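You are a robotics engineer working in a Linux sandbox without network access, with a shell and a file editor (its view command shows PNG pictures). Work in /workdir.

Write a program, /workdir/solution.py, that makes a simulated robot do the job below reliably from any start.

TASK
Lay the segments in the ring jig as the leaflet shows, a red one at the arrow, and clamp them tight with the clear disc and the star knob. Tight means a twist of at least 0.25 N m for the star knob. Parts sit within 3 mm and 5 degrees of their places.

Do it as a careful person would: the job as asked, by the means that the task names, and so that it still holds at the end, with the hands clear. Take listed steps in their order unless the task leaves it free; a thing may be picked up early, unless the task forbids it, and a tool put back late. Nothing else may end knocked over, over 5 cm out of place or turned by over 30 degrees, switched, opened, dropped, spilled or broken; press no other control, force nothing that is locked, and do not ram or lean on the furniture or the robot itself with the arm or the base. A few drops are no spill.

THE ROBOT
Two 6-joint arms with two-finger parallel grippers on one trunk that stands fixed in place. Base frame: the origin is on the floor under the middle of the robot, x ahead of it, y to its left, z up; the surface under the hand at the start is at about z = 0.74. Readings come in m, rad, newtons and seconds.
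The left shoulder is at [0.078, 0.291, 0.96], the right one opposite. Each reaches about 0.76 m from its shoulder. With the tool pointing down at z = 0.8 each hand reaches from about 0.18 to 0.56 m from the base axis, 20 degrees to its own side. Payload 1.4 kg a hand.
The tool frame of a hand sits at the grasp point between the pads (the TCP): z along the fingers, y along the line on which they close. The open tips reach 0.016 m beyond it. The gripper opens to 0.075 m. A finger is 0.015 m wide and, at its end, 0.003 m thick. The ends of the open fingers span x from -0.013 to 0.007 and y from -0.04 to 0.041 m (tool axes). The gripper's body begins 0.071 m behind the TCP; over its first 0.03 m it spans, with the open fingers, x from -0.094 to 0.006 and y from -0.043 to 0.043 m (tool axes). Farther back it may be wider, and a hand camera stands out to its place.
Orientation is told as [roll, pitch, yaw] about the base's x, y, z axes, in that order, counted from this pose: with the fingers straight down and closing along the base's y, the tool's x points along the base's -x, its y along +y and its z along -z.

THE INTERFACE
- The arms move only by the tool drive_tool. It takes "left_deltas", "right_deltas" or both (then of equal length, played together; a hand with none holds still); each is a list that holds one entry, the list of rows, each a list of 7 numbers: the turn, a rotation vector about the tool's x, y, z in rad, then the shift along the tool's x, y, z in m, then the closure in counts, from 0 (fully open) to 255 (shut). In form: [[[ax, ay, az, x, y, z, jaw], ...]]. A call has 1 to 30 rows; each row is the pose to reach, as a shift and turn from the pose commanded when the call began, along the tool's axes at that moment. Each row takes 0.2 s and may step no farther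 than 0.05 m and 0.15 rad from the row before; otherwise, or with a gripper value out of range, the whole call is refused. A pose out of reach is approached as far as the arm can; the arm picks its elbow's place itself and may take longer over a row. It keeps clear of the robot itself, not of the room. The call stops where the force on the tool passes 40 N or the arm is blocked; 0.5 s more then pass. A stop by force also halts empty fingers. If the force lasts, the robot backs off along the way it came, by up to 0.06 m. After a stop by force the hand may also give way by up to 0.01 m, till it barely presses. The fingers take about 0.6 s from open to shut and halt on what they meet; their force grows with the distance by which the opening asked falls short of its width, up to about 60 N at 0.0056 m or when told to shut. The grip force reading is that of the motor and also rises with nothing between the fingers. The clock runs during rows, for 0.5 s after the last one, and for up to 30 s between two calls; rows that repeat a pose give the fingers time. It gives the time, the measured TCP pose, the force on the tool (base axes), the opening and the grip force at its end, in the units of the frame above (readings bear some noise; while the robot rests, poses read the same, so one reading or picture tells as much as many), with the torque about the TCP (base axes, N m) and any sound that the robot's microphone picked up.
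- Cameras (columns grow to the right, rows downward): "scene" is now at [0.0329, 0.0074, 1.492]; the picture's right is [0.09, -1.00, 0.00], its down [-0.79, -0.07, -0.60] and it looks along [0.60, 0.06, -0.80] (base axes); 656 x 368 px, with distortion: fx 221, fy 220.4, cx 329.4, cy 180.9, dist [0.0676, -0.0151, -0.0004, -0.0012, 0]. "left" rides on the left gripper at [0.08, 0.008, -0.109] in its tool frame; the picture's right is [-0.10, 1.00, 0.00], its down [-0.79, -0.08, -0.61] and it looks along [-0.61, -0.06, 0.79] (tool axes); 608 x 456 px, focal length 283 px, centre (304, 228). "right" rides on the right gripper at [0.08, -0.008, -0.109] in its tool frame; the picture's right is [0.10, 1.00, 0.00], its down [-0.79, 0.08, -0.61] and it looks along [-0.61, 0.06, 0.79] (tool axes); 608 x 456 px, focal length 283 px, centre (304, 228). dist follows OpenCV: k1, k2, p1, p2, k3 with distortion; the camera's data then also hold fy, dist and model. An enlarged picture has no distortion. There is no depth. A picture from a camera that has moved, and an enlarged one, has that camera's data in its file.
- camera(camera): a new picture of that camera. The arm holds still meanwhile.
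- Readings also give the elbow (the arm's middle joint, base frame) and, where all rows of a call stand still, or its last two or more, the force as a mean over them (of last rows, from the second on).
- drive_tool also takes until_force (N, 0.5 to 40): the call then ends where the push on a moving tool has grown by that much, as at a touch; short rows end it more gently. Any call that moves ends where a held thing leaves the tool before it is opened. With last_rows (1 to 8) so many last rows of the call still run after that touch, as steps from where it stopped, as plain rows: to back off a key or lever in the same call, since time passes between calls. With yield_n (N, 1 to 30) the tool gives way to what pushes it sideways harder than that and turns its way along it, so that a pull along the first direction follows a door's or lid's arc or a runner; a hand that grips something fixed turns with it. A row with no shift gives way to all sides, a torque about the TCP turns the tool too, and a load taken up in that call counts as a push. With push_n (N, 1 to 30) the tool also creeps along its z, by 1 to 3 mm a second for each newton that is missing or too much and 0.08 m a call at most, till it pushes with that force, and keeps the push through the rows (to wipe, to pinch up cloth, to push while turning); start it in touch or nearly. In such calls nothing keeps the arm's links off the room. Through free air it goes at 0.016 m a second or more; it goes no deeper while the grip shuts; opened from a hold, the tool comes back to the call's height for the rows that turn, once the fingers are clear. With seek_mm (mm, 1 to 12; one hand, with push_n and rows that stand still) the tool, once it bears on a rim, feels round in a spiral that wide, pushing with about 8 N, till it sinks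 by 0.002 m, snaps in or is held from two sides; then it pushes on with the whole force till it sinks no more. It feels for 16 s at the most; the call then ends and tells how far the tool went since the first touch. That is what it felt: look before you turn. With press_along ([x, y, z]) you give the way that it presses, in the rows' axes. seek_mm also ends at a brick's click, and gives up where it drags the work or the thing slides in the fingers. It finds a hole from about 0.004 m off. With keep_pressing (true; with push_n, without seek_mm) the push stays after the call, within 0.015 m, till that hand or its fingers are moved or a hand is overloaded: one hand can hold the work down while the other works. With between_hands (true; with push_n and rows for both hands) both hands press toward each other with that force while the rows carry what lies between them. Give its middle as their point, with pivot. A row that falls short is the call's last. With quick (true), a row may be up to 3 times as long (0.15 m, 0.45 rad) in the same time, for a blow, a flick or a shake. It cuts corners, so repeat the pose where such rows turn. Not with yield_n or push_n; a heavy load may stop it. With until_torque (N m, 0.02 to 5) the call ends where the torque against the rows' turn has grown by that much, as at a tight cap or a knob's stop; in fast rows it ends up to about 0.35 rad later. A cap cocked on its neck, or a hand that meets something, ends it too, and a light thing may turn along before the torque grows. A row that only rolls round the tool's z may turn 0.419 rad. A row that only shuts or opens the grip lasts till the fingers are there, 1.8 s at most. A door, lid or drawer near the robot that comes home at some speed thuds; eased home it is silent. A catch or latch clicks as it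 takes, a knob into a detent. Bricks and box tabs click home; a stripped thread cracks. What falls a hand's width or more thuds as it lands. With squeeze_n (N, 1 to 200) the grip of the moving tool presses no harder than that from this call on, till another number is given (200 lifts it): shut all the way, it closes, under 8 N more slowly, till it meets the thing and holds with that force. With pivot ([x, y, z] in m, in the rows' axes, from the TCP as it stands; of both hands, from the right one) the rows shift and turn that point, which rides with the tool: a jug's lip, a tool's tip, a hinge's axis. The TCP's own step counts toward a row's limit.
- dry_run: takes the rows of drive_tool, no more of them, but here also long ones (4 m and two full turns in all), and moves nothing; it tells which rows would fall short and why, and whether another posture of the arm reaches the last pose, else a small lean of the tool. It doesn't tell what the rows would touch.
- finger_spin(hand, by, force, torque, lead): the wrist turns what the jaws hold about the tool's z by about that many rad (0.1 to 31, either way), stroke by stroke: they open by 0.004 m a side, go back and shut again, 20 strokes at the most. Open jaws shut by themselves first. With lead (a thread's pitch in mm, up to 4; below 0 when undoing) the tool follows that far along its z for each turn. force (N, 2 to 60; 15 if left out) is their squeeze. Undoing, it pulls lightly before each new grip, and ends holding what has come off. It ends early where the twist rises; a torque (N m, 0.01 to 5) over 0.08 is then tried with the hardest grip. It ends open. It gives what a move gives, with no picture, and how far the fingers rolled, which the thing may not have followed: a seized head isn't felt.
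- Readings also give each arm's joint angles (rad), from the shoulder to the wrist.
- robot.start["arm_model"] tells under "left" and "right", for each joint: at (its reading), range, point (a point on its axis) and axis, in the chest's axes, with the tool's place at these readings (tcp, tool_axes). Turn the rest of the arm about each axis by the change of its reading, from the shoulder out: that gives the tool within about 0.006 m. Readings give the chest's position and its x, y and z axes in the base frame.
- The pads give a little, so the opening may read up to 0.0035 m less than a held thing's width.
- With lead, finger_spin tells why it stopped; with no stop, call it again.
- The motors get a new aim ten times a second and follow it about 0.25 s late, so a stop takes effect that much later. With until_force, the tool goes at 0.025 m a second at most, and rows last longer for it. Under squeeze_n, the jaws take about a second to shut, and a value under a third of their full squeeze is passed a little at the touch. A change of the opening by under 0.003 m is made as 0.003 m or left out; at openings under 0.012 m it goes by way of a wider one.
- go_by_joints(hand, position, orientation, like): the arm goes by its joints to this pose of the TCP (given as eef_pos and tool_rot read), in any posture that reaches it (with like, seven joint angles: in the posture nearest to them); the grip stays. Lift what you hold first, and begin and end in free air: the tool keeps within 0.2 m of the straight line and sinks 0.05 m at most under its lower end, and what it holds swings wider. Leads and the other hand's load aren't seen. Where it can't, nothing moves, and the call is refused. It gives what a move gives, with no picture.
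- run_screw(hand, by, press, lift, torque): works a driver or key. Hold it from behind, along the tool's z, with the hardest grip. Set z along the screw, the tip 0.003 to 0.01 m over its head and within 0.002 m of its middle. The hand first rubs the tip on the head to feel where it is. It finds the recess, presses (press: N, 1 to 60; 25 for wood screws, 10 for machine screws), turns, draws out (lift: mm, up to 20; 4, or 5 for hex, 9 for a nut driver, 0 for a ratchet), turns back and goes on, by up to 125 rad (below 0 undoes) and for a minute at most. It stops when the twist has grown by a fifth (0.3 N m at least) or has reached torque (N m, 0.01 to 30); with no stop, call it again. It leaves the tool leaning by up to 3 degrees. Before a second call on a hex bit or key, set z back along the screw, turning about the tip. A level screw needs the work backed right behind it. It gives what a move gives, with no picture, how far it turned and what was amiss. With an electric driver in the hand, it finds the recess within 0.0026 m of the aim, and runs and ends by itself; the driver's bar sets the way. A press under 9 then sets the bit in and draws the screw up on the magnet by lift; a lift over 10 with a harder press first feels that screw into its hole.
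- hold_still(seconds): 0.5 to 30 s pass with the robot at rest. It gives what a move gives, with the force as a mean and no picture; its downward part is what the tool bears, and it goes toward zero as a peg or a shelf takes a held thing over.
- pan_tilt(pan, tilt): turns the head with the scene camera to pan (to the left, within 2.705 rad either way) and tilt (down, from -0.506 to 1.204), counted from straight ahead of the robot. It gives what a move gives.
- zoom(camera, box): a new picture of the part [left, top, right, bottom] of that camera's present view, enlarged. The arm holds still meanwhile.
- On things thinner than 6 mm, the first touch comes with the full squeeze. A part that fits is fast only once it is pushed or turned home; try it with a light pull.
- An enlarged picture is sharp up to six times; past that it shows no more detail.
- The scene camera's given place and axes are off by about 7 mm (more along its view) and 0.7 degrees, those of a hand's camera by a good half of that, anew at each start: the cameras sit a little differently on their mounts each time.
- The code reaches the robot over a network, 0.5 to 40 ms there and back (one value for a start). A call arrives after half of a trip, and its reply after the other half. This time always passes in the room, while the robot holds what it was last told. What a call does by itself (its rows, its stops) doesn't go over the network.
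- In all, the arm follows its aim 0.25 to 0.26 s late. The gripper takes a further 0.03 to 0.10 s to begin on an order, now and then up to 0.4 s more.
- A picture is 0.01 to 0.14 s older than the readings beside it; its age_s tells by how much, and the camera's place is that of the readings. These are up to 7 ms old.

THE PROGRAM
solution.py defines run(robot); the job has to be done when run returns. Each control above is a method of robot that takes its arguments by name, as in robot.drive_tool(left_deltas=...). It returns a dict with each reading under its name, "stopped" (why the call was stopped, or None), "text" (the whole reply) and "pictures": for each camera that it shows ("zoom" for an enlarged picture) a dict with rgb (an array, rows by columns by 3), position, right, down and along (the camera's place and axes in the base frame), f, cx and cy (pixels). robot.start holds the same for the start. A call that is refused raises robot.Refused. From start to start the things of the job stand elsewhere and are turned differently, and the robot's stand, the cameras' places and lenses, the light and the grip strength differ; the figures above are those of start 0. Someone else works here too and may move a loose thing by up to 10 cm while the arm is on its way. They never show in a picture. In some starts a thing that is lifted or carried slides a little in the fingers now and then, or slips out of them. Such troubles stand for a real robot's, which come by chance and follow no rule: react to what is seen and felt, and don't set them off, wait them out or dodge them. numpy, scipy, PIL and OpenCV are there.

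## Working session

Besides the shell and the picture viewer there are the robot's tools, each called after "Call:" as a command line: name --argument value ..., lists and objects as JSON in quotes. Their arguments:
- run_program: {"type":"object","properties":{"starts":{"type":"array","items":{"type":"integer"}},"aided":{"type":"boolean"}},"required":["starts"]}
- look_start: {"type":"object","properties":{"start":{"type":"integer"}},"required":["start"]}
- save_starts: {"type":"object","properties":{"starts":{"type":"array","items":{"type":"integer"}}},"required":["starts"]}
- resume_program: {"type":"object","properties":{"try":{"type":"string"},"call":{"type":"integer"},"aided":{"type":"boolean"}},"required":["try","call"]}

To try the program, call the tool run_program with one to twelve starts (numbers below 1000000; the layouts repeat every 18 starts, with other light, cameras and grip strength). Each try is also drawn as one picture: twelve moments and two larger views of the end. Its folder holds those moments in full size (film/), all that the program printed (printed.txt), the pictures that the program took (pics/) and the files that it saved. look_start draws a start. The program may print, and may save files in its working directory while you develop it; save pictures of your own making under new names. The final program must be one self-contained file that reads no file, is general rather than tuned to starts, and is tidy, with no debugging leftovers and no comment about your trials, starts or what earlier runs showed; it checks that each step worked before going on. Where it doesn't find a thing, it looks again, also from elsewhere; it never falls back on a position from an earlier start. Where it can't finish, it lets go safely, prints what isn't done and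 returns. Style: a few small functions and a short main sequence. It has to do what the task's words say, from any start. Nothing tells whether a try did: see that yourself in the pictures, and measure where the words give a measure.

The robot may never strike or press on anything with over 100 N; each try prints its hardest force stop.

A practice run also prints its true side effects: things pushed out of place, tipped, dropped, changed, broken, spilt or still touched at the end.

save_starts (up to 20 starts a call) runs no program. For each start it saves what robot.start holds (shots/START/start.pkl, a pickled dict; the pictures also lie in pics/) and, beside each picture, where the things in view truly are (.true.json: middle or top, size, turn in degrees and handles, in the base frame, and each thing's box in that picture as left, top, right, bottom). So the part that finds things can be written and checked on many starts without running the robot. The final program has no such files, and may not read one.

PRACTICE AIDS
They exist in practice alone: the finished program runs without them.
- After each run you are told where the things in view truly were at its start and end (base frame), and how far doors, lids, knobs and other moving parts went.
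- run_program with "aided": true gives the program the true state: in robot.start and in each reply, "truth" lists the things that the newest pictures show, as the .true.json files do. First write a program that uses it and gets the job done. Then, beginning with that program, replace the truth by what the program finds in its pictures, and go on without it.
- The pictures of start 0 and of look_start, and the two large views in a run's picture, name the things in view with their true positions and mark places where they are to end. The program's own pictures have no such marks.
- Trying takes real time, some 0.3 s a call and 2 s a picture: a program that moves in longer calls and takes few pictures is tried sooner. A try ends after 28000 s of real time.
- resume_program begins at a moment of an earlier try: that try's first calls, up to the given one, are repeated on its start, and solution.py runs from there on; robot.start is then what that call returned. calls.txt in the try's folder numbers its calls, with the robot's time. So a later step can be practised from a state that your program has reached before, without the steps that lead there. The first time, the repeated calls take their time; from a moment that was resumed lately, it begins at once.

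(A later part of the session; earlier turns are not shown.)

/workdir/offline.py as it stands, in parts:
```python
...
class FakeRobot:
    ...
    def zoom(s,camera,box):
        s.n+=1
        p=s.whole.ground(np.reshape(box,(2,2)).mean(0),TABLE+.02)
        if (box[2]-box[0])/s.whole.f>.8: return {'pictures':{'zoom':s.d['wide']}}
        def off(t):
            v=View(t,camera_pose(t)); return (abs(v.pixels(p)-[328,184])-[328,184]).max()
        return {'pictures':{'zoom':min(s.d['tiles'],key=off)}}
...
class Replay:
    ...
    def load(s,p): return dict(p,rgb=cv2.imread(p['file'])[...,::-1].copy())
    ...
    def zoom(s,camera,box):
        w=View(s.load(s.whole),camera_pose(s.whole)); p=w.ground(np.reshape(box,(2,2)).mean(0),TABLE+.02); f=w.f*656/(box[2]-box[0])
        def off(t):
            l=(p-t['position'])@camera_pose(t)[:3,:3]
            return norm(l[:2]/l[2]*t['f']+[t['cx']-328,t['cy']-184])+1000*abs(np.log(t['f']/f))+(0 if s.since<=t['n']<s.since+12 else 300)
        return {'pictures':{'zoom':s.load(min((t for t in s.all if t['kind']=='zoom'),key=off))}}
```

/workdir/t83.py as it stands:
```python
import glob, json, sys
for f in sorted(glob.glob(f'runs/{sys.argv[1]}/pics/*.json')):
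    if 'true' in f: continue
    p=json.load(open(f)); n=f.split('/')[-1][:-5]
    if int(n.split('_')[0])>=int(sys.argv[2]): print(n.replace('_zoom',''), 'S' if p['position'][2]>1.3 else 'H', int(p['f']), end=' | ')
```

View /workdir/v/m.png

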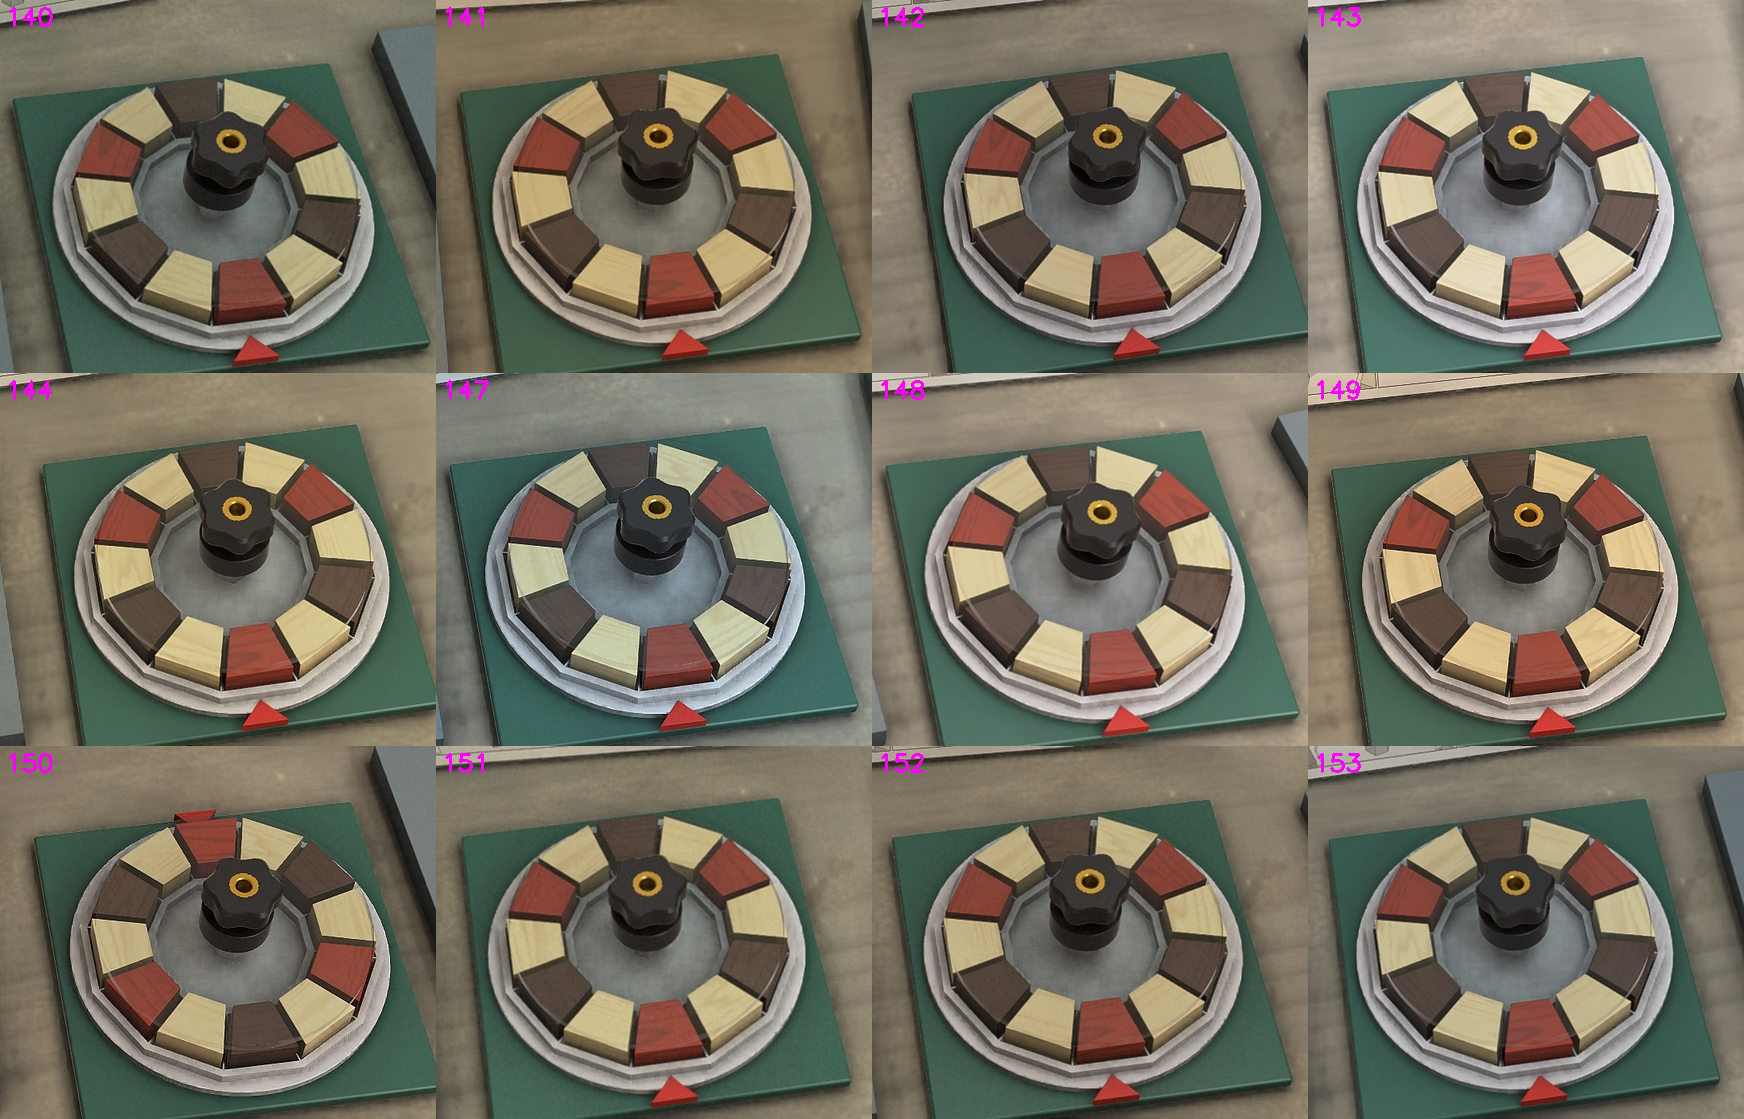

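Call:
run_program --starts '[154,155,156,157,163,164,5003,27418,90211,314159,600017,777778]'

```text
start 154: the program ran to its end; ended at 1360 s after 956 calls; force stops 0; side effects: none; picture: runs/057_start154/film.png
truly, at the start (base frame, m): ring jig middle [0.48, -0.09, 0.775], turned -90.0 degrees; red wood segment middle [0.49, 0.138, 0.768], turned -96.0 degrees; pale wood segment middle [0.424, 0.266, 0.768], turned -86.0 degrees; dark wood segment middle [0.556, 0.202, 0.768], turned -90.0 degrees; pale wood segment middle [0.424, 0.074, 0.768], turned -83.0 degrees; red wood segment middle [0.424, 0.202, 0.768], turned -93.0 degrees; pale wood segment middle [0.556, 0.138, 0.768], turned -96.0 degrees; dark wood segment middle [0.489, 0.284, 0.768], turned 143.0 degrees; pale wood segment middle [0.5, 0.079, 0.768], turned 155.0 degrees; red wood segment middle [0.615, 0.037, 0.755], turned -124.0 degrees; pale wood segment middle [0.49, 0.202, 0.768], turned -93.0 degrees; dark wood segment middle [0.352, 0.147, 0.755], turned 56.0 degrees; pale wood segment middle [0.581, 0.293, 0.768], turned 28.0 degrees; press disc middle [0.447, -0.42, 0.769], turned -135.0 degrees; star knob middle [0.447, -0.263, 0.769], turned -90.0 degrees; segment board middle [0.49, 0.17, 0.749], turned -90.0 degrees
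truly, at the end (base frame, m): ring jig middle [0.48, -0.09, 0.775], turned -90.0 degrees; red wood segment middle [0.512, -0.035, 0.766], turned -30.0 degrees; pale wood segment middle [0.425, -0.059, 0.766], turned 60.0 degrees; dark wood segment middle [0.448, -0.035, 0.766], turned 30.0 degrees; pale wood segment middle [0.48, -0.153, 0.766], turned -180.0 degrees; red wood segment middle [0.417, -0.09, 0.766], turned 90.0 degrees; pale wood segment middle [0.535, -0.059, 0.766], turned -60.0 degrees; dark wood segment middle [0.449, -0.145, 0.766], turned 150.0 degrees; pale wood segment middle [0.425, -0.121, 0.766], turned 120.0 degrees; red wood segment middle [0.512, -0.145, 0.766], turned 30.0 degrees; pale wood segment middle [0.535, -0.121, 0.766], turned -120.0 degrees; dark wood segment middle [0.543, -0.09, 0.766], turned 90.0 degrees; pale wood segment middle [0.479, -0.027, 0.766], turned 0.0 degrees; press disc middle [0.48, -0.091, 0.787], turned -82.0 degrees; star knob middle [0.48, -0.09, 0.809], turned -99.0 degrees; segment board middle [0.49, 0.17, 0.749], turned -90.0 degrees
Trying again: the part is not where it was
Done: the ring is laid and clamped.

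start 155: the program ran to its end; ended at 1560 s after 1075 calls; force stops 0; side effects: none; picture: runs/057_start155/film.png
truly, at the start (base frame, m): ring jig middle [0.48, -0.04, 0.775], turned -90.0 degrees; red wood segment middle [0.498, 0.195, 0.768], turned -98.0 degrees; pale wood segment middle [0.423, 0.341, 0.768], turned -165.0 degrees; dark wood segment middle [0.566, 0.256, 0.768], turned -92.0 degrees; pale wood segment middle [0.363, 0.103, 0.75], turned 7.0 degrees; red wood segment middle [0.434, 0.262, 0.768], turned -95.0 degrees; pale wood segment middle [0.583, 0.196, 0.768], turned -86.0 degrees; dark wood segment middle [0.505, 0.386, 0.755], turned 5.0 degrees; pale wood segment middle [0.495, 0.131, 0.768], turned -92.0 degrees; red wood segment middle [0.547, 0.103, 0.768], turned -14.0 degrees; pale wood segment middle [0.514, 0.251, 0.768], turned 167.0 degrees; dark wood segment middle [0.432, 0.198, 0.768], turned -98.0 degrees; pale wood segment middle [0.569, 0.32, 0.768], turned -88.0 degrees; press disc middle [0.498, -0.336, 0.769], turned -85.0 degrees; star knob middle [0.421, -0.189, 0.769], turned -112.0 degrees; segment board middle [0.499, 0.227, 0.749], turned -92.0 degrees
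truly, at the end (base frame, m): ring jig middle [0.48, -0.04, 0.775], turned -90.0 degrees; red wood segment middle [0.511, -0.095, 0.766], turned -150.0 degrees; pale wood segment middle [0.48, -0.103, 0.766], turned 180.0 degrees; dark wood segment middle [0.448, -0.095, 0.766], turned 150.0 degrees; pale wood segment middle [0.425, -0.009, 0.766], turned 61.0 degrees; red wood segment middle [0.416, -0.041, 0.766], turned 90.0 degrees; pale wood segment middle [0.535, -0.008, 0.766], turned -60.0 degrees; dark wood segment middle [0.543, -0.04, 0.766], turned 90.0 degrees; pale wood segment middle [0.48, 0.023, 0.766], turned 0.0 degrees; red wood segment middle [0.512, 0.015, 0.766], turned -30.0 degrees; pale wood segment middle [0.425, -0.072, 0.766], turned 120.0 degrees; dark wood segment middle [0.449, 0.015, 0.766], turned 31.0 degrees; pale wood segment middle [0.535, -0.071, 0.766], turned -120.0 degrees; press disc middle [0.48, -0.04, 0.787], turned -42.0 degrees; star knob middle [0.48, -0.04, 0.809], turned -111.0 degrees; segment board middle [0.499, 0.226, 0.749], turned -92.0 degrees
Done: the ring is laid and clamped.

start 156: the program ran to its end; ended at 1852 s after 1278 calls; force stops 0; side effects: none; picture: runs/057_start156/film.png
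truly, at the start (base frame, m): ring jig middle [0.512, -0.231, 0.775], turned 0.0 degrees; red wood segment middle [0.505, 0.025, 0.768], turned -100.0 degrees; pale wood segment middle [0.504, 0.215, 0.754], turned 137.0 degrees; dark wood segment middle [0.633, 0.056, 0.754], turned 66.0 degrees; pale wood segment middle [0.348, -0.056, 0.75], turned -141.0 degrees; red wood segment middle [0.361, 0.108, 0.75], turned -156.0 degrees; pale wood segment middle [0.6, 0.013, 0.768], turned -164.0 degrees; dark wood segment middle [0.54, 0.154, 0.768], turned -68.0 degrees; pale wood segment middle [0.49, -0.052, 0.768], turned -29.0 degrees; red wood segment middle [0.593, -0.063, 0.768], turned -53.0 degrees; pale wood segment middle [0.545, 0.091, 0.768], turned 161.0 degrees; dark wood segment middle [0.439, 0.03, 0.768], turned -100.0 degrees; pale wood segment middle [0.607, 0.15, 0.768], turned -33.0 degrees; press disc middle [0.48, -0.556, 0.769], turned -20.0 degrees; star knob middle [0.455, -0.42, 0.769], turned -89.0 degrees; segment board middle [0.508, 0.057, 0.749], turned -94.0 degrees
truly, at the end (base frame, m): ring jig middle [0.512, -0.231, 0.775], turned 0.0 degrees; red wood segment middle [0.512, -0.294, 0.766], turned -180.0 degrees; pale wood segment middle [0.575, -0.231, 0.766], turned 90.0 degrees; dark wood segment middle [0.567, -0.262, 0.766], turned 60.0 degrees; pale wood segment middle [0.481, -0.286, 0.766], turned 150.0 degrees; red wood segment middle [0.457, -0.199, 0.766], turned -120.0 degrees; pale wood segment middle [0.543, -0.176, 0.766], turned -30.0 degrees; dark wood segment middle [0.512, -0.168, 0.766], turned 0.0 degrees; pale wood segment middle [0.48, -0.176, 0.766], turned 30.0 degrees; red wood segment middle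 [0.567, -0.199, 0.766], turned -60.0 degrees; pale wood segment middle [0.544, -0.286, 0.766], turned -150.0 degrees; dark wood segment middle [0.458, -0.262, 0.766], turned 120.0 degrees; pale wood segment middle [0.449, -0.231, 0.766], turned 90.0 degrees; press disc middle [0.512, -0.23, 0.787], turned 179.0 degrees; star knob middle [0.512, -0.231, 0.809], turned -90.0 degrees
Trying again: the fingers did not close on the part
Done: the ring is laid and clamped.

start 157: the program ran to its end; ended at 1425 s after 1017 calls; force stops 0; side effects: none; picture: runs/057_start157/film.png
truly, at the start (base frame, m): ring jig middle [0.48, -0.19, 0.775], turned -90.0 degrees; red wood segment middle [0.507, 0.036, 0.768], turned 121.0 degrees; pale wood segment middle [0.427, 0.166, 0.768], turned -86.0 degrees; dark wood segment middle [0.559, 0.102, 0.768], turned -90.0 degrees; pale wood segment middle [0.368, -0.007, 0.75], turned 130.0 degrees; red wood segment middle [0.407, 0.107, 0.768], turned 112.0 degrees; pale wood segment middle [0.587, 0.032, 0.768], turned 42.0 degrees; dark wood segment middle [0.503, 0.174, 0.768], turned 117.0 degrees; pale wood segment middle [0.492, -0.026, 0.768], turned -90.0 degrees; red wood segment middle [0.582, -0.047, 0.768], turned -72.0 degrees; pale wood segment middle [0.493, 0.102, 0.768], turned -93.0 degrees; dark wood segment middle [0.437, 0.047, 0.768], turned 75.0 degrees; pale wood segment middle [0.589, 0.173, 0.768], turned 92.0 degrees; press disc middle [0.535, -0.521, 0.769], turned -94.0 degrees; star knob middle [0.462, -0.384, 0.769], turned 36.0 degrees; segment board middle [0.493, 0.07, 0.749], turned -90.0 degrees
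truly, at the end (base frame, m): ring jig middle [0.48, -0.19, 0.775], turned -90.0 degrees; red wood segment middle [0.511, -0.135, 0.766], turned -30.0 degrees; pale wood segment middle [0.425, -0.159, 0.766], turned 60.0 degrees; dark wood segment middle [0.543, -0.19, 0.766], turned -89.0 degrees; pale wood segment middle [0.535, -0.222, 0.766], turned -120.0 degrees; red wood segment middle [0.417, -0.19, 0.766], turned 90.0 degrees; pale wood segment middle [0.426, -0.222, 0.766], turned -60.0 degrees; dark wood segment middle [0.449, -0.245, 0.766], turned 150.0 degrees; pale wood segment middle [0.48, -0.253, 0.766], turned -180.0 degrees; red wood segment middle [0.512, -0.245, 0.766], turned -150.0 degrees; pale wood segment middle [0.48, -0.127, 0.766], turned 0.0 degrees; dark wood segment middle [0.448, -0.136, 0.766], turned 31.0 degrees; pale wood segment middle [0.535, -0.159, 0.766], turned -59.0 degrees; press disc middle [0.48, -0.191, 0.787], turned 145.0 degrees; star knob middle [0.48, -0.19, 0.809], turned -152.0 degrees
Trying again: the right arm stopped: the part slipped out of its fingers
Done: the ring is laid and clamped.

start 163: the program ran to its end; ended at 1330 s after 976 calls; force stops 0; side effects: none; picture: runs/057_start163/film.png
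truly, at the start (base frame, m): ring jig middle [0.48, -0.24, 0.775], turned -90.0 degrees; red wood segment middle [0.49, -0.012, 0.768], turned -96.0 degrees; pale wood segment middle [0.363, 0.1, 0.755], turned 106.0 degrees; dark wood segment middle [0.617, 0.038, 0.754], turned 83.0 degrees; pale wood segment middle [0.366, -0.054, 0.75], turned -8.0 degrees; red wood segment middle [0.424, 0.052, 0.768], turned -93.0 degrees; pale wood segment middle [0.583, -0.019, 0.768], turned 18.0 degrees; dark wood segment middle [0.471, 0.173, 0.754], turned -158.0 degrees; pale wood segment middle [0.511, -0.074, 0.768], turned -1.0 degrees; red wood segment middle [0.582, -0.079, 0.768], turned -170.0 degrees; pale wood segment middle [0.49, 0.052, 0.768], turned -93.0 degrees; dark wood segment middle [0.424, -0.012, 0.768], turned -96.0 degrees; pale wood segment middle [0.576, 0.16, 0.763], turned 45.0 degrees; press disc middle [0.456, -0.584, 0.769], turned -132.0 degrees; star knob middle [0.487, -0.432, 0.769], turned -180.0 degrees; segment board middle [0.49, 0.02, 0.749], turned -90.0 degrees
truly, at the end (base frame, m): ring jig middle [0.48, -0.24, 0.775], turned -90.0 degrees; red wood segment middle [0.416, -0.24, 0.766], turned 90.0 degrees; pale wood segment middle [0.425, -0.272, 0.766], turned 120.0 degrees; dark wood segment middle [0.543, -0.241, 0.766], turned 90.0 degrees; pale wood segment middle [0.426, -0.209, 0.766], turned 60.0 degrees; red wood segment middle [0.512, -0.295, 0.766], turned -150.0 degrees; pale wood segment middle [0.535, -0.209, 0.766], turned -60.0 degrees; dark wood segment middle [0.448, -0.185, 0.766], turned -150.0 degrees; pale wood segment middle [0.48, -0.177, 0.766], turned 0.0 degrees; red wood segment middle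 [0.512, -0.186, 0.766], turned -30.0 degrees; pale wood segment middle [0.535, -0.272, 0.766], turned -120.0 degrees; dark wood segment middle [0.448, -0.295, 0.766], turned 150.0 degrees; pale wood segment middle [0.48, -0.303, 0.766], turned 180.0 degrees; press disc middle [0.48, -0.24, 0.787], turned -78.0 degrees; star knob middle [0.48, -0.24, 0.809], turned 173.0 degrees
Trying again: the fingers did not close on the part
Done: the ring is laid and clamped.

start 164: the program ran to its end; ended at 1415 s after 986 calls; force stops 1, the hardest at 40 N; side effects: none; picture: runs/057_start164/film.png
truly, at the start (base frame, m): ring jig middle [0.48, -0.14, 0.775], turned -90.0 degrees; red wood segment middle [0.497, 0.105, 0.768], turned 80.0 degrees; pale wood segment middle [0.393, 0.261, 0.763], turned -49.0 degrees; dark wood segment middle [0.565, 0.17, 0.768], turned -125.0 degrees; pale wood segment middle [0.334, -0.015, 0.75], turned 156.0 degrees; red wood segment middle [0.422, 0.155, 0.768], turned -90.0 degrees; pale wood segment middle [0.557, 0.099, 0.768], turned -93.0 degrees; dark wood segment middle [0.494, 0.327, 0.75], turned -20.0 degrees; pale wood segment middle [0.471, 0.045, 0.768], turned -34.0 degrees; red wood segment middle [0.56, 0.035, 0.768], turned -80.0 degrees; pale wood segment middle [0.473, 0.165, 0.768], turned -111.0 degrees; dark wood segment middle [0.346, 0.075, 0.75], turned 90.0 degrees; pale wood segment middle [0.549, 0.251, 0.768], turned 119.0 degrees; press disc middle [0.532, -0.472, 0.769], turned 91.0 degrees; star knob middle [0.45, -0.325, 0.769], turned -91.0 degrees; segment board middle [0.489, 0.127, 0.749], turned -87.0 degrees
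truly, at the end (base frame, m): ring jig middle [0.48, -0.14, 0.775], turned -90.0 degrees; red wood segment middle [0.417, -0.14, 0.766], turned 90.0 degrees; pale wood segment middle [0.426, -0.109, 0.766], turned 60.0 degrees; dark wood segment middle [0.448, -0.086, 0.766], turned 30.0 degrees; pale wood segment middle [0.48, -0.204, 0.766], turned -180.0 degrees; red wood segment middle [0.511, -0.085, 0.766], turned -30.0 degrees; pale wood segment middle [0.535, -0.172, 0.766], turned -120.0 degrees; dark wood segment middle [0.543, -0.141, 0.766], turned 90.0 degrees; pale wood segment middle [0.425, -0.172, 0.766], turned 120.0 degrees; red wood segment middle [0.511, -0.195, 0.766], turned -150.0 degrees; pale wood segment middle [0.48, -0.077, 0.766], turned 0.0 degrees; dark wood segment middle [0.448, -0.195, 0.766], turned -30.0 degrees; pale wood segment middle [0.535, -0.109, 0.766], turned -60.0 degrees; press disc middle [0.48, -0.14, 0.787], turned -60.0 degrees; star knob middle [0.48, -0.14, 0.809], turned -169.0 degrees; segment board middle [0.489, 0.127, 0.749], turned -87.0 degrees
Trying again: the left arm stopped: stopped in row 5 (left hand): the force on the tool passed its limit at 40 N (the readings are from after the stop); the commanded pose is now the measured one
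Done: the ring is laid and clamped.

start 5003: the program ran to its end; ended at 1440 s after 1005 calls; force stops 0; side effects: none; picture: runs/057_start5003/film.png
truly, at the start (base frame, m): ring jig middle [0.48, -0.14, 0.775], turned -90.0 degrees; red wood segment middle [0.496, 0.107, 0.768], turned -91.0 degrees; pale wood segment middle [0.429, 0.263, 0.768], turned -130.0 degrees; dark wood segment middle [0.612, 0.197, 0.754], turned 77.0 degrees; pale wood segment middle [0.424, 0.006, 0.768], turned -158.0 degrees; red wood segment middle [0.425, 0.165, 0.768], turned -88.0 degrees; pale wood segment middle [0.587, 0.121, 0.768], turned 39.0 degrees; dark wood segment middle [0.485, 0.234, 0.768], turned -81.0 degrees; pale wood segment middle [0.535, 0.019, 0.768], turned 147.0 degrees; red wood segment middle [0.593, 0.05, 0.768], turned -73.0 degrees; pale wood segment middle [0.49, 0.171, 0.768], turned -88.0 degrees; dark wood segment middle [0.376, 0.086, 0.755], turned -84.0 degrees; pale wood segment middle [0.559, 0.27, 0.768], turned -37.0 degrees; press disc middle [0.456, -0.5, 0.769], turned -27.0 degrees; star knob middle [0.474, -0.342, 0.769], turned -95.0 degrees; segment board middle [0.493, 0.139, 0.749], turned -85.0 degrees
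truly, at the end (base frame, m): ring jig middle [0.48, -0.14, 0.775], turned -90.0 degrees; red wood segment middle [0.511, -0.086, 0.766], turned -30.0 degrees; pale wood segment middle [0.48, -0.203, 0.766], turned -180.0 degrees; dark wood segment middle [0.449, -0.194, 0.766], turned -30.0 degrees; pale wood segment middle [0.425, -0.172, 0.766], turned 120.0 degrees; red wood segment middle [0.417, -0.14, 0.766], turned 90.0 degrees; pale wood segment middle [0.534, -0.109, 0.766], turned -60.0 degrees; dark wood segment middle [0.449, -0.085, 0.766], turned 30.0 degrees; pale wood segment middle [0.535, -0.172, 0.766], turned -120.0 degrees; red wood segment middle [0.511, -0.195, 0.766], turned -150.0 degrees; pale wood segment middle [0.425, -0.109, 0.766], turned 60.0 degrees; dark wood segment middle [0.543, -0.14, 0.766], turned -90.0 degrees; pale wood segment middle [0.479, -0.077, 0.766], turned 0.0 degrees; press disc middle [0.48, -0.14, 0.787], turned -147.0 degrees; star knob middle [0.48, -0.14, 0.809], turned -101.0 degrees; segment board middle [0.493, 0.139, 0.749], turned -85.0 degrees
Done: the ring is laid and clamped.

start 27418: the program ran to its end; ended at 1432 s after 995 calls; force stops 0; side effects: none; picture: runs/057_start27418/film.png
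truly, at the start (base frame, m): ring jig middle [0.48, -0.24, 0.775], turned -90.0 degrees; red wood segment middle [0.489, -0.006, 0.768], turned -92.0 degrees; pale wood segment middle [0.399, 0.134, 0.768], turned -115.0 degrees; dark wood segment middle [0.55, 0.063, 0.768], turned -86.0 degrees; pale wood segment middle [0.37, -0.093, 0.755], turned -79.0 degrees; red wood segment middle [0.418, 0.053, 0.768], turned -89.0 degrees; pale wood segment middle [0.555, -0.001, 0.768], turned -92.0 degrees; dark wood segment middle [0.483, 0.148, 0.768], turned -108.0 degrees; pale wood segment middle [0.494, -0.069, 0.768], turned -86.0 degrees; red wood segment middle [0.546, -0.076, 0.768], turned -143.0 degrees; pale wood segment middle [0.486, 0.084, 0.768], turned -143.0 degrees; dark wood segment middle [0.437, -0.02, 0.768], turned -159.0 degrees; pale wood segment middle [0.576, 0.195, 0.754], turned 150.0 degrees; press disc middle [0.501, -0.567, 0.769], turned -83.0 degrees; star knob middle [0.405, -0.454, 0.769], turned 172.0 degrees; segment board middle [0.487, 0.026, 0.749], turned -86.0 degrees
truly, at the end (base frame, m): ring jig middle [0.48, -0.24, 0.775], turned -90.0 degrees; red wood segment middle [0.511, -0.185, 0.766], turned -30.0 degrees; pale wood segment middle [0.425, -0.272, 0.766], turned 120.0 degrees; dark wood segment middle [0.543, -0.24, 0.766], turned -90.0 degrees; pale wood segment middle [0.48, -0.178, 0.766], turned 0.0 degrees; red wood segment middle [0.511, -0.295, 0.766], turned -150.0 degrees; pale wood segment middle [0.425, -0.209, 0.766], turned 60.0 degrees; dark wood segment middle [0.448, -0.186, 0.766], turned 30.0 degrees; pale wood segment middle [0.481, -0.304, 0.766], turned 180.0 degrees; red wood segment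 middle [0.416, -0.24, 0.766], turned 90.0 degrees; pale wood segment middle [0.534, -0.272, 0.766], turned -120.0 degrees; dark wood segment middle [0.448, -0.295, 0.766], turned 150.0 degrees; pale wood segment middle [0.534, -0.209, 0.766], turned 120.0 degrees; press disc middle [0.48, -0.241, 0.787], turned -53.0 degrees; star knob middle [0.48, -0.24, 0.809], turned -12.0 degrees
Done: the ring is laid and clamped.

start 90211: the program ran to its end; ended at 1375 s after 979 calls; force stops 0; side effects: none; picture: runs/057_start90211/film.png
truly, at the start (base frame, m): ring jig middle [0.48, -0.19, 0.775], turned -90.0 degrees; red wood segment middle [0.507, 0.036, 0.768], turned 121.0 degrees; pale wood segment middle [0.427, 0.166, 0.768], turned -86.0 degrees; dark wood segment middle [0.559, 0.102, 0.768], turned -90.0 degrees; pale wood segment middle [0.368, -0.007, 0.75], turned 130.0 degrees; red wood segment middle [0.407, 0.107, 0.768], turned 112.0 degrees; pale wood segment middle [0.587, 0.032, 0.768], turned 42.0 degrees; dark wood segment middle [0.503, 0.174, 0.768], turned 117.0 degrees; pale wood segment middle [0.492, -0.026, 0.768], turned -90.0 degrees; red wood segment middle [0.582, -0.047, 0.768], turned -72.0 degrees; pale wood segment middle [0.493, 0.102, 0.768], turned -93.0 degrees; dark wood segment middle [0.437, 0.047, 0.768], turned 75.0 degrees; pale wood segment middle [0.589, 0.173, 0.768], turned 92.0 degrees; press disc middle [0.535, -0.521, 0.769], turned -94.0 degrees; star knob middle [0.462, -0.384, 0.769], turned 36.0 degrees; segment board middle [0.493, 0.07, 0.749], turned -90.0 degrees
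truly, at the end (base frame, m): ring jig middle [0.48, -0.19, 0.775], turned -90.0 degrees; red wood segment middle [0.512, -0.245, 0.766], turned -150.0 degrees; pale wood segment middle [0.426, -0.159, 0.766], turned 61.0 degrees; dark wood segment middle [0.543, -0.19, 0.766], turned -90.0 degrees; pale wood segment middle [0.535, -0.222, 0.766], turned -120.0 degrees; red wood segment middle [0.417, -0.19, 0.766], turned 90.0 degrees; pale wood segment middle [0.535, -0.159, 0.766], turned -60.0 degrees; dark wood segment middle [0.449, -0.245, 0.766], turned 150.0 degrees; pale wood segment middle [0.48, -0.254, 0.766], turned -180.0 degrees; red wood segment middle [0.512, -0.136, 0.766], turned -30.0 degrees; pale wood segment middle [0.426, -0.222, 0.766], turned 120.0 degrees; dark wood segment middle [0.449, -0.135, 0.766], turned 30.0 degrees; pale wood segment middle [0.48, -0.127, 0.766], turned 0.0 degrees; press disc middle [0.48, -0.191, 0.787], turned 145.0 degrees; star knob middle [0.48, -0.19, 0.809], turned -148.0 degrees
Trying again: the part is not where it was
Done: the ring is laid and clamped.

start 314159: the program ran to its end; ended at 1391 s after 991 calls; force stops 0; side effects: none; picture: runs/057_start314159/film.png
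truly, at the start (base frame, m): ring jig middle [0.48, -0.14, 0.775], turned -90.0 degrees; red wood segment middle [0.482, 0.105, 0.768], turned 111.0 degrees; pale wood segment middle [0.442, 0.238, 0.768], turned -92.0 degrees; dark wood segment middle [0.566, 0.16, 0.768], turned -96.0 degrees; pale wood segment middle [0.35, -0.021, 0.75], turned 96.0 degrees; red wood segment middle [0.434, 0.175, 0.768], turned -99.0 degrees; pale wood segment middle [0.551, 0.102, 0.768], turned -20.0 degrees; dark wood segment middle [0.507, 0.231, 0.768], turned -92.0 degrees; pale wood segment middle [0.505, 0.024, 0.768], turned 83.0 degrees; red wood segment middle [0.578, 0.023, 0.768], turned 102.0 degrees; pale wood segment middle [0.515, 0.169, 0.768], turned 17.0 degrees; dark wood segment middle [0.402, 0.123, 0.768], turned 146.0 degrees; pale wood segment middle [0.561, 0.312, 0.75], turned -89.0 degrees; press disc middle [0.484, -0.496, 0.769], turned -110.0 degrees; star knob middle [0.476, -0.337, 0.769], turned -92.0 degrees; press board middle [0.512, -0.433, 0.753], turned -92.0 degrees
truly, at the end (base frame, m): ring jig middle [0.48, -0.14, 0.775], turned -90.0 degrees; red wood segment middle [0.417, -0.14, 0.766], turned 90.0 degrees; pale wood segment middle [0.48, -0.203, 0.766], turned -179.0 degrees; dark wood segment middle [0.543, -0.14, 0.766], turned -90.0 degrees; pale wood segment middle [0.425, -0.108, 0.766], turned 61.0 degrees; red wood segment middle [0.511, -0.085, 0.766], turned -30.0 degrees; pale wood segment middle [0.48, -0.077, 0.766], turned 0.0 degrees; dark wood segment middle [0.448, -0.086, 0.766], turned 31.0 degrees; pale wood segment middle [0.425, -0.172, 0.766], turned 120.0 degrees; red wood segment middle [0.512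, -0.195, 0.766], turned -149.0 degrees; pale wood segment middle [0.534, -0.109, 0.766], turned -60.0 degrees; dark wood segment middle [0.449, -0.195, 0.766], turned 150.0 degrees; pale wood segment middle [0.535, -0.172, 0.766], turned 60.0 degrees; press disc middle [0.479, -0.139, 0.787], turned -65.0 degrees; star knob middle [0.48, -0.14, 0.809], turned -109.0 degrees; segment board middle [0.496, 0.135, 0.749], turned -96.0 degrees
Done: the ring is laid and clamped.

start 600017: the program ran to its end; ended at 1406 s after 1023 calls; force stops 0; side effects: none; picture: runs/057_start600017/film.png
truly, at the start (base frame, m): ring jig middle [0.48, -0.14, 0.775], turned -90.0 degrees; red wood segment middle [0.482, 0.105, 0.768], turned 111.0 degrees; pale wood segment middle [0.442, 0.238, 0.768], turned -92.0 degrees; dark wood segment middle [0.566, 0.16, 0.768], turned -96.0 degrees; pale wood segment middle [0.35, -0.021, 0.75], turned 96.0 degrees; red wood segment middle [0.434, 0.175, 0.768], turned -99.0 degrees; pale wood segment middle [0.551, 0.102, 0.768], turned -20.0 degrees; dark wood segment middle [0.507, 0.231, 0.768], turned -92.0 degrees; pale wood segment middle [0.505, 0.024, 0.768], turned 83.0 degrees; red wood segment middle [0.578, 0.023, 0.768], turned 102.0 degrees; pale wood segment middle [0.515, 0.169, 0.768], turned 17.0 degrees; dark wood segment middle [0.402, 0.123, 0.768], turned 146.0 degrees; pale wood segment middle [0.561, 0.312, 0.75], turned -89.0 degrees; press disc middle [0.484, -0.496, 0.769], turned -110.0 degrees; star knob middle [0.476, -0.337, 0.769], turned -92.0 degrees; segment board middle [0.496, 0.135, 0.749], turned -96.0 degrees
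truly, at the end (base frame, m): ring jig middle [0.48, -0.14, 0.775], turned -90.0 degrees; red wood segment middle [0.417, -0.14, 0.766], turned 90.0 degrees; pale wood segment middle [0.425, -0.172, 0.766], turned 120.0 degrees; dark wood segment middle [0.543, -0.14, 0.766], turned -90.0 degrees; pale wood segment middle [0.425, -0.108, 0.766], turned 60.0 degrees; red wood segment middle [0.512, -0.086, 0.766], turned -30.0 degrees; pale wood segment middle [0.48, -0.077, 0.766], turned 0.0 degrees; dark wood segment middle [0.449, -0.085, 0.766], turned 30.0 degrees; pale wood segment middle [0.535, -0.109, 0.766], turned -60.0 degrees; red wood segment middle [0.511, -0.195, 0.766], turned -149.0 degrees; pale wood segment middle [0.535, -0.171, 0.766], turned -120.0 degrees; dark wood segment middle [0.449, -0.195, 0.766], turned 150.0 degrees; pale wood segment middle [0.48, -0.203, 0.766], turned 0.0 degrees; press disc middle [0.48, -0.141, 0.787], turned -68.0 degrees; star knob middle [0.48, -0.14, 0.809], turned 53.0 degrees; segment board middle [0.496, 0.135, 0.749], turned -96.0 degrees
Trying again: the left arm stopped: the part slipped out of its fingers
Trying again: the fingers did not close on the part
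Done: the ring is laid and clamped.

start 777778: the program ran to its end; ended at 1399 s after 977 calls; force stops 0; side effects: none; picture: runs/057_start777778/film.png
truly, at the start (base frame, m): ring jig middle [0.48, -0.14, 0.775], turned -90.0 degrees; red wood segment middle [0.496, 0.129, 0.768], turned -98.0 degrees; pale wood segment middle [0.417, 0.257, 0.768], turned -90.0 degrees; dark wood segment middle [0.565, 0.19, 0.768], turned -92.0 degrees; pale wood segment middle [0.365, 0.022, 0.75], turned 76.0 degrees; red wood segment middle [0.433, 0.195, 0.768], turned -95.0 degrees; pale wood segment middle [0.562, 0.126, 0.768], turned -98.0 degrees; dark wood segment middle [0.505, 0.271, 0.768], turned 111.0 degrees; pale wood segment middle [0.494, 0.065, 0.768], turned -92.0 degrees; red wood segment middle [0.56, 0.062, 0.768], turned -85.0 degrees; pale wood segment middle [0.499, 0.192, 0.768], turned -95.0 degrees; dark wood segment middle [0.404, 0.143, 0.768], turned 162.0 degrees; pale wood segment middle [0.586, 0.256, 0.768], turned -83.0 degrees; press disc middle [0.533, -0.485, 0.769], turned 174.0 degrees; star knob middle [0.442, -0.331, 0.769], turned -87.0 degrees; segment board middle [0.498, 0.161, 0.749], turned -92.0 degrees
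truly, at the end (base frame, m): ring jig middle [0.48, -0.14, 0.775], turned -90.0 degrees; red wood segment middle [0.417, -0.14, 0.766], turned 90.0 degrees; pale wood segment middle [0.425, -0.172, 0.766], turned 120.0 degrees; dark wood segment middle [0.543, -0.14, 0.766], turned -90.0 degrees; pale wood segment middle [0.425, -0.108, 0.766], turned 60.0 degrees; red wood segment middle [0.512, -0.085, 0.766], turned -30.0 degrees; pale wood segment middle [0.534, -0.109, 0.766], turned -60.0 degrees; dark wood segment middle [0.448, -0.086, 0.766], turned 30.0 degrees; pale wood segment middle [0.48, -0.077, 0.766], turned 0.0 degrees; red wood segment middle [0.511, -0.195, 0.766], turned -150.0 degrees; pale wood segment middle [0.48, -0.203, 0.766], turned -180.0 degrees; dark wood segment middle [0.449, -0.195, 0.766], turned 150.0 degrees; pale wood segment middle [0.535, -0.172, 0.766], turned -120.0 degrees; press disc middle [0.48, -0.139, 0.787], turned -136.0 degrees; star knob middle [0.48, -0.14, 0.809], turned -138.0 degrees; segment board middle [0.498, 0.16, 0.749], turned -92.0 degrees
Done: the ring is laid and clamped.
```

```bash
cd /workdir; cmp solution.py final_055.py && echo same; python3 - <<'E'
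import glob,json,cv2,numpy as np
ims=[]
for d in sorted(glob.glob('runs/057_start*')):
    fs=sorted((f for f in glob.glob(d+'/pics/*zoom.json') if 'true' not in f),key=lambda f:int(f.split('/')[-1].split('_')[0]))
    f=[f for f in fs if json.load(open(f))['position'][2]>1.3 and json.load(open(f))['f']>1300][-1]
    im=cv2.imread(f.replace('json','png'))[:,110:546]; cv2.putText(im,d.split('start')[1],(5,25),0,.8,(255,0,255),2); ims.append(im)
cv2.imwrite('v/m.png',np.vstack([np.hstack(ims[i:i+4]) for i in (0,4,8)]))
E
grep -n -i -v "drive_tool$\|zoom$\|go_by_joints$\|camera$" runs/057_start164/calls.txt | head; python3 t83.py 057_start164 0 | head -c 3500
```

```text
same
7:7 9.5 s pan_tilt
26:26 26.2 s hold_still
30:30 31.9 s hold_still
34:34 37.0 s hold_still
38:38 43.0 s hold_still
42:42 49.7 s hold_still
46:46 55.4 s hold_still
50:50 60.5 s hold_still
54:54 65.9 s hold_still
60:60 82.2 s hold_still
000_left H 282 | 000_right H 282 | 000_scene S 300 | 009_scene S 300 | 010 S 415 | 011 S 1485 | 012 S 467 | 013 S 1496 | 014 S 1457 | 015 S 1378 | 016 S 1302 | 018 S 1414 | 019 S 1320 | 020 S 1228 | 021 S 1396 | 022 S 1262 | 023 S 1221 | 024 S 1381 | 025 S 1342 | 030_left H 282 | 035_left H 282 | 040_left H 282 | 045_left H 282 | 050_left H 282 | 055_left H 282 | 060_left H 282 | 065_left H 282 | 073_right H 282 | 078_right H 282 | 083_right H 282 | 088_right H 282 | 093_right H 282 | 098_right H 282 | 103_right H 282 | 1047 S 467 | 1048 S 1496 | 108_right H 282 | 112 S 467 | 113 S 1496 | 117 H 528 | 127 H 425 | 131 H 426 | 139 H 425 | 147 H 425 | 154 S 467 | 155 S 1496 | 160 H 524 | 166 H 425 | 171 H 425 | 178 H 425 | 181 H 425 | 187 S 467 | 188 S 1496 | 193 H 515 | 201 H 426 | 211 S 467 | 212 S 1496 | 213 S 1213 | 217 H 586 | 225 H 393 | 229 H 394 | 235 H 394 | 238 H 394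 | 244 S 467 | 245 S 1496 | 250 H 563 | 258 H 393 | 263 H 394 | 266 H 393 | 270 H 394 | 277 S 467 | 278 S 1496 | 282 H 609 | 288 H 425 | 298 S 467 | 299 S 1496 | 300 S 1196 | 304 H 583 | 311 H 394 | 315 H 394 | 318 H 394 | 325 H 394 | 328 H 393 | 334 H 393 | 337 H 393 | 344 S 467 | 345 S 1496 | 349 H 596 | 357 H 426 | 366 S 467 | 367 S 1496 | 368 S 1196 | 372 H 576 | 379 H 395 | 383 H 394 | 387 H 393 | 390 H 393 | 397 S 467 | 398 S 1496 | 402 H 582 | 409 H 393 | 413 H 394 | 420 H 394 | 423 H 394 | 426 H 394 | 432 S 467 | 433 S 1496 | 438 H 590 | 446 H 394 | 450 H 393 | 453 H 393 | 457 H 392 | 460 H 393 | 466 S 467 | 467 S 1496 | 471 H 524 | 477 H 426 | 481 H 425 | 488 H 425 | 495 H 425 | 498 H 426 | 505 S 467 | 506 S 1496 | 510 H 588 | 516 H 426 | 523 S 467 | 524 S 1496 | 526 H 425 | 536 S 467 | 537 S 1496 | 538 S 1222 | 542 H 590 | 550 H 392 | 554 H 394 | 561 H 390 | 564 H 394 | 567 H 393 | 573 S 467 | 574 S 1496 | 578 H 627 | 587 H 426 | 596 S 467 | 597 S 1496 | 598 S 1229 | 602 H 574 | 609 H 393 | 614 H 394 | 618 H 394 | 623 H 394 | 626 H 394 | 629 H 395 | 635 H 393 | 642 H 393 | 645 H 393 | 651 S 467 | 652 S 1496 | 656 H 544 | 662 H 426 | 671 S 467 | 672 S 1496 | 673 S 1222 | 678 H 580 | 685 H 392 | 689 H 394 | 692 H 394 | 695 H 394 | 698 H 394 | 704 S 467 | 705 S 1496 | 709 H 568 | 717 H 394 | 721 H 393 | 727 H 394 | 730 H 392 | 733 H 394 | 739 S 467 | 740 S 1496 | 744 H 573 | 750 H 393 | 755 H 394 | 761 H 393 | 764 H 392 | 770 S 467 | 771 S 1496 | 775 H 393 | 
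```

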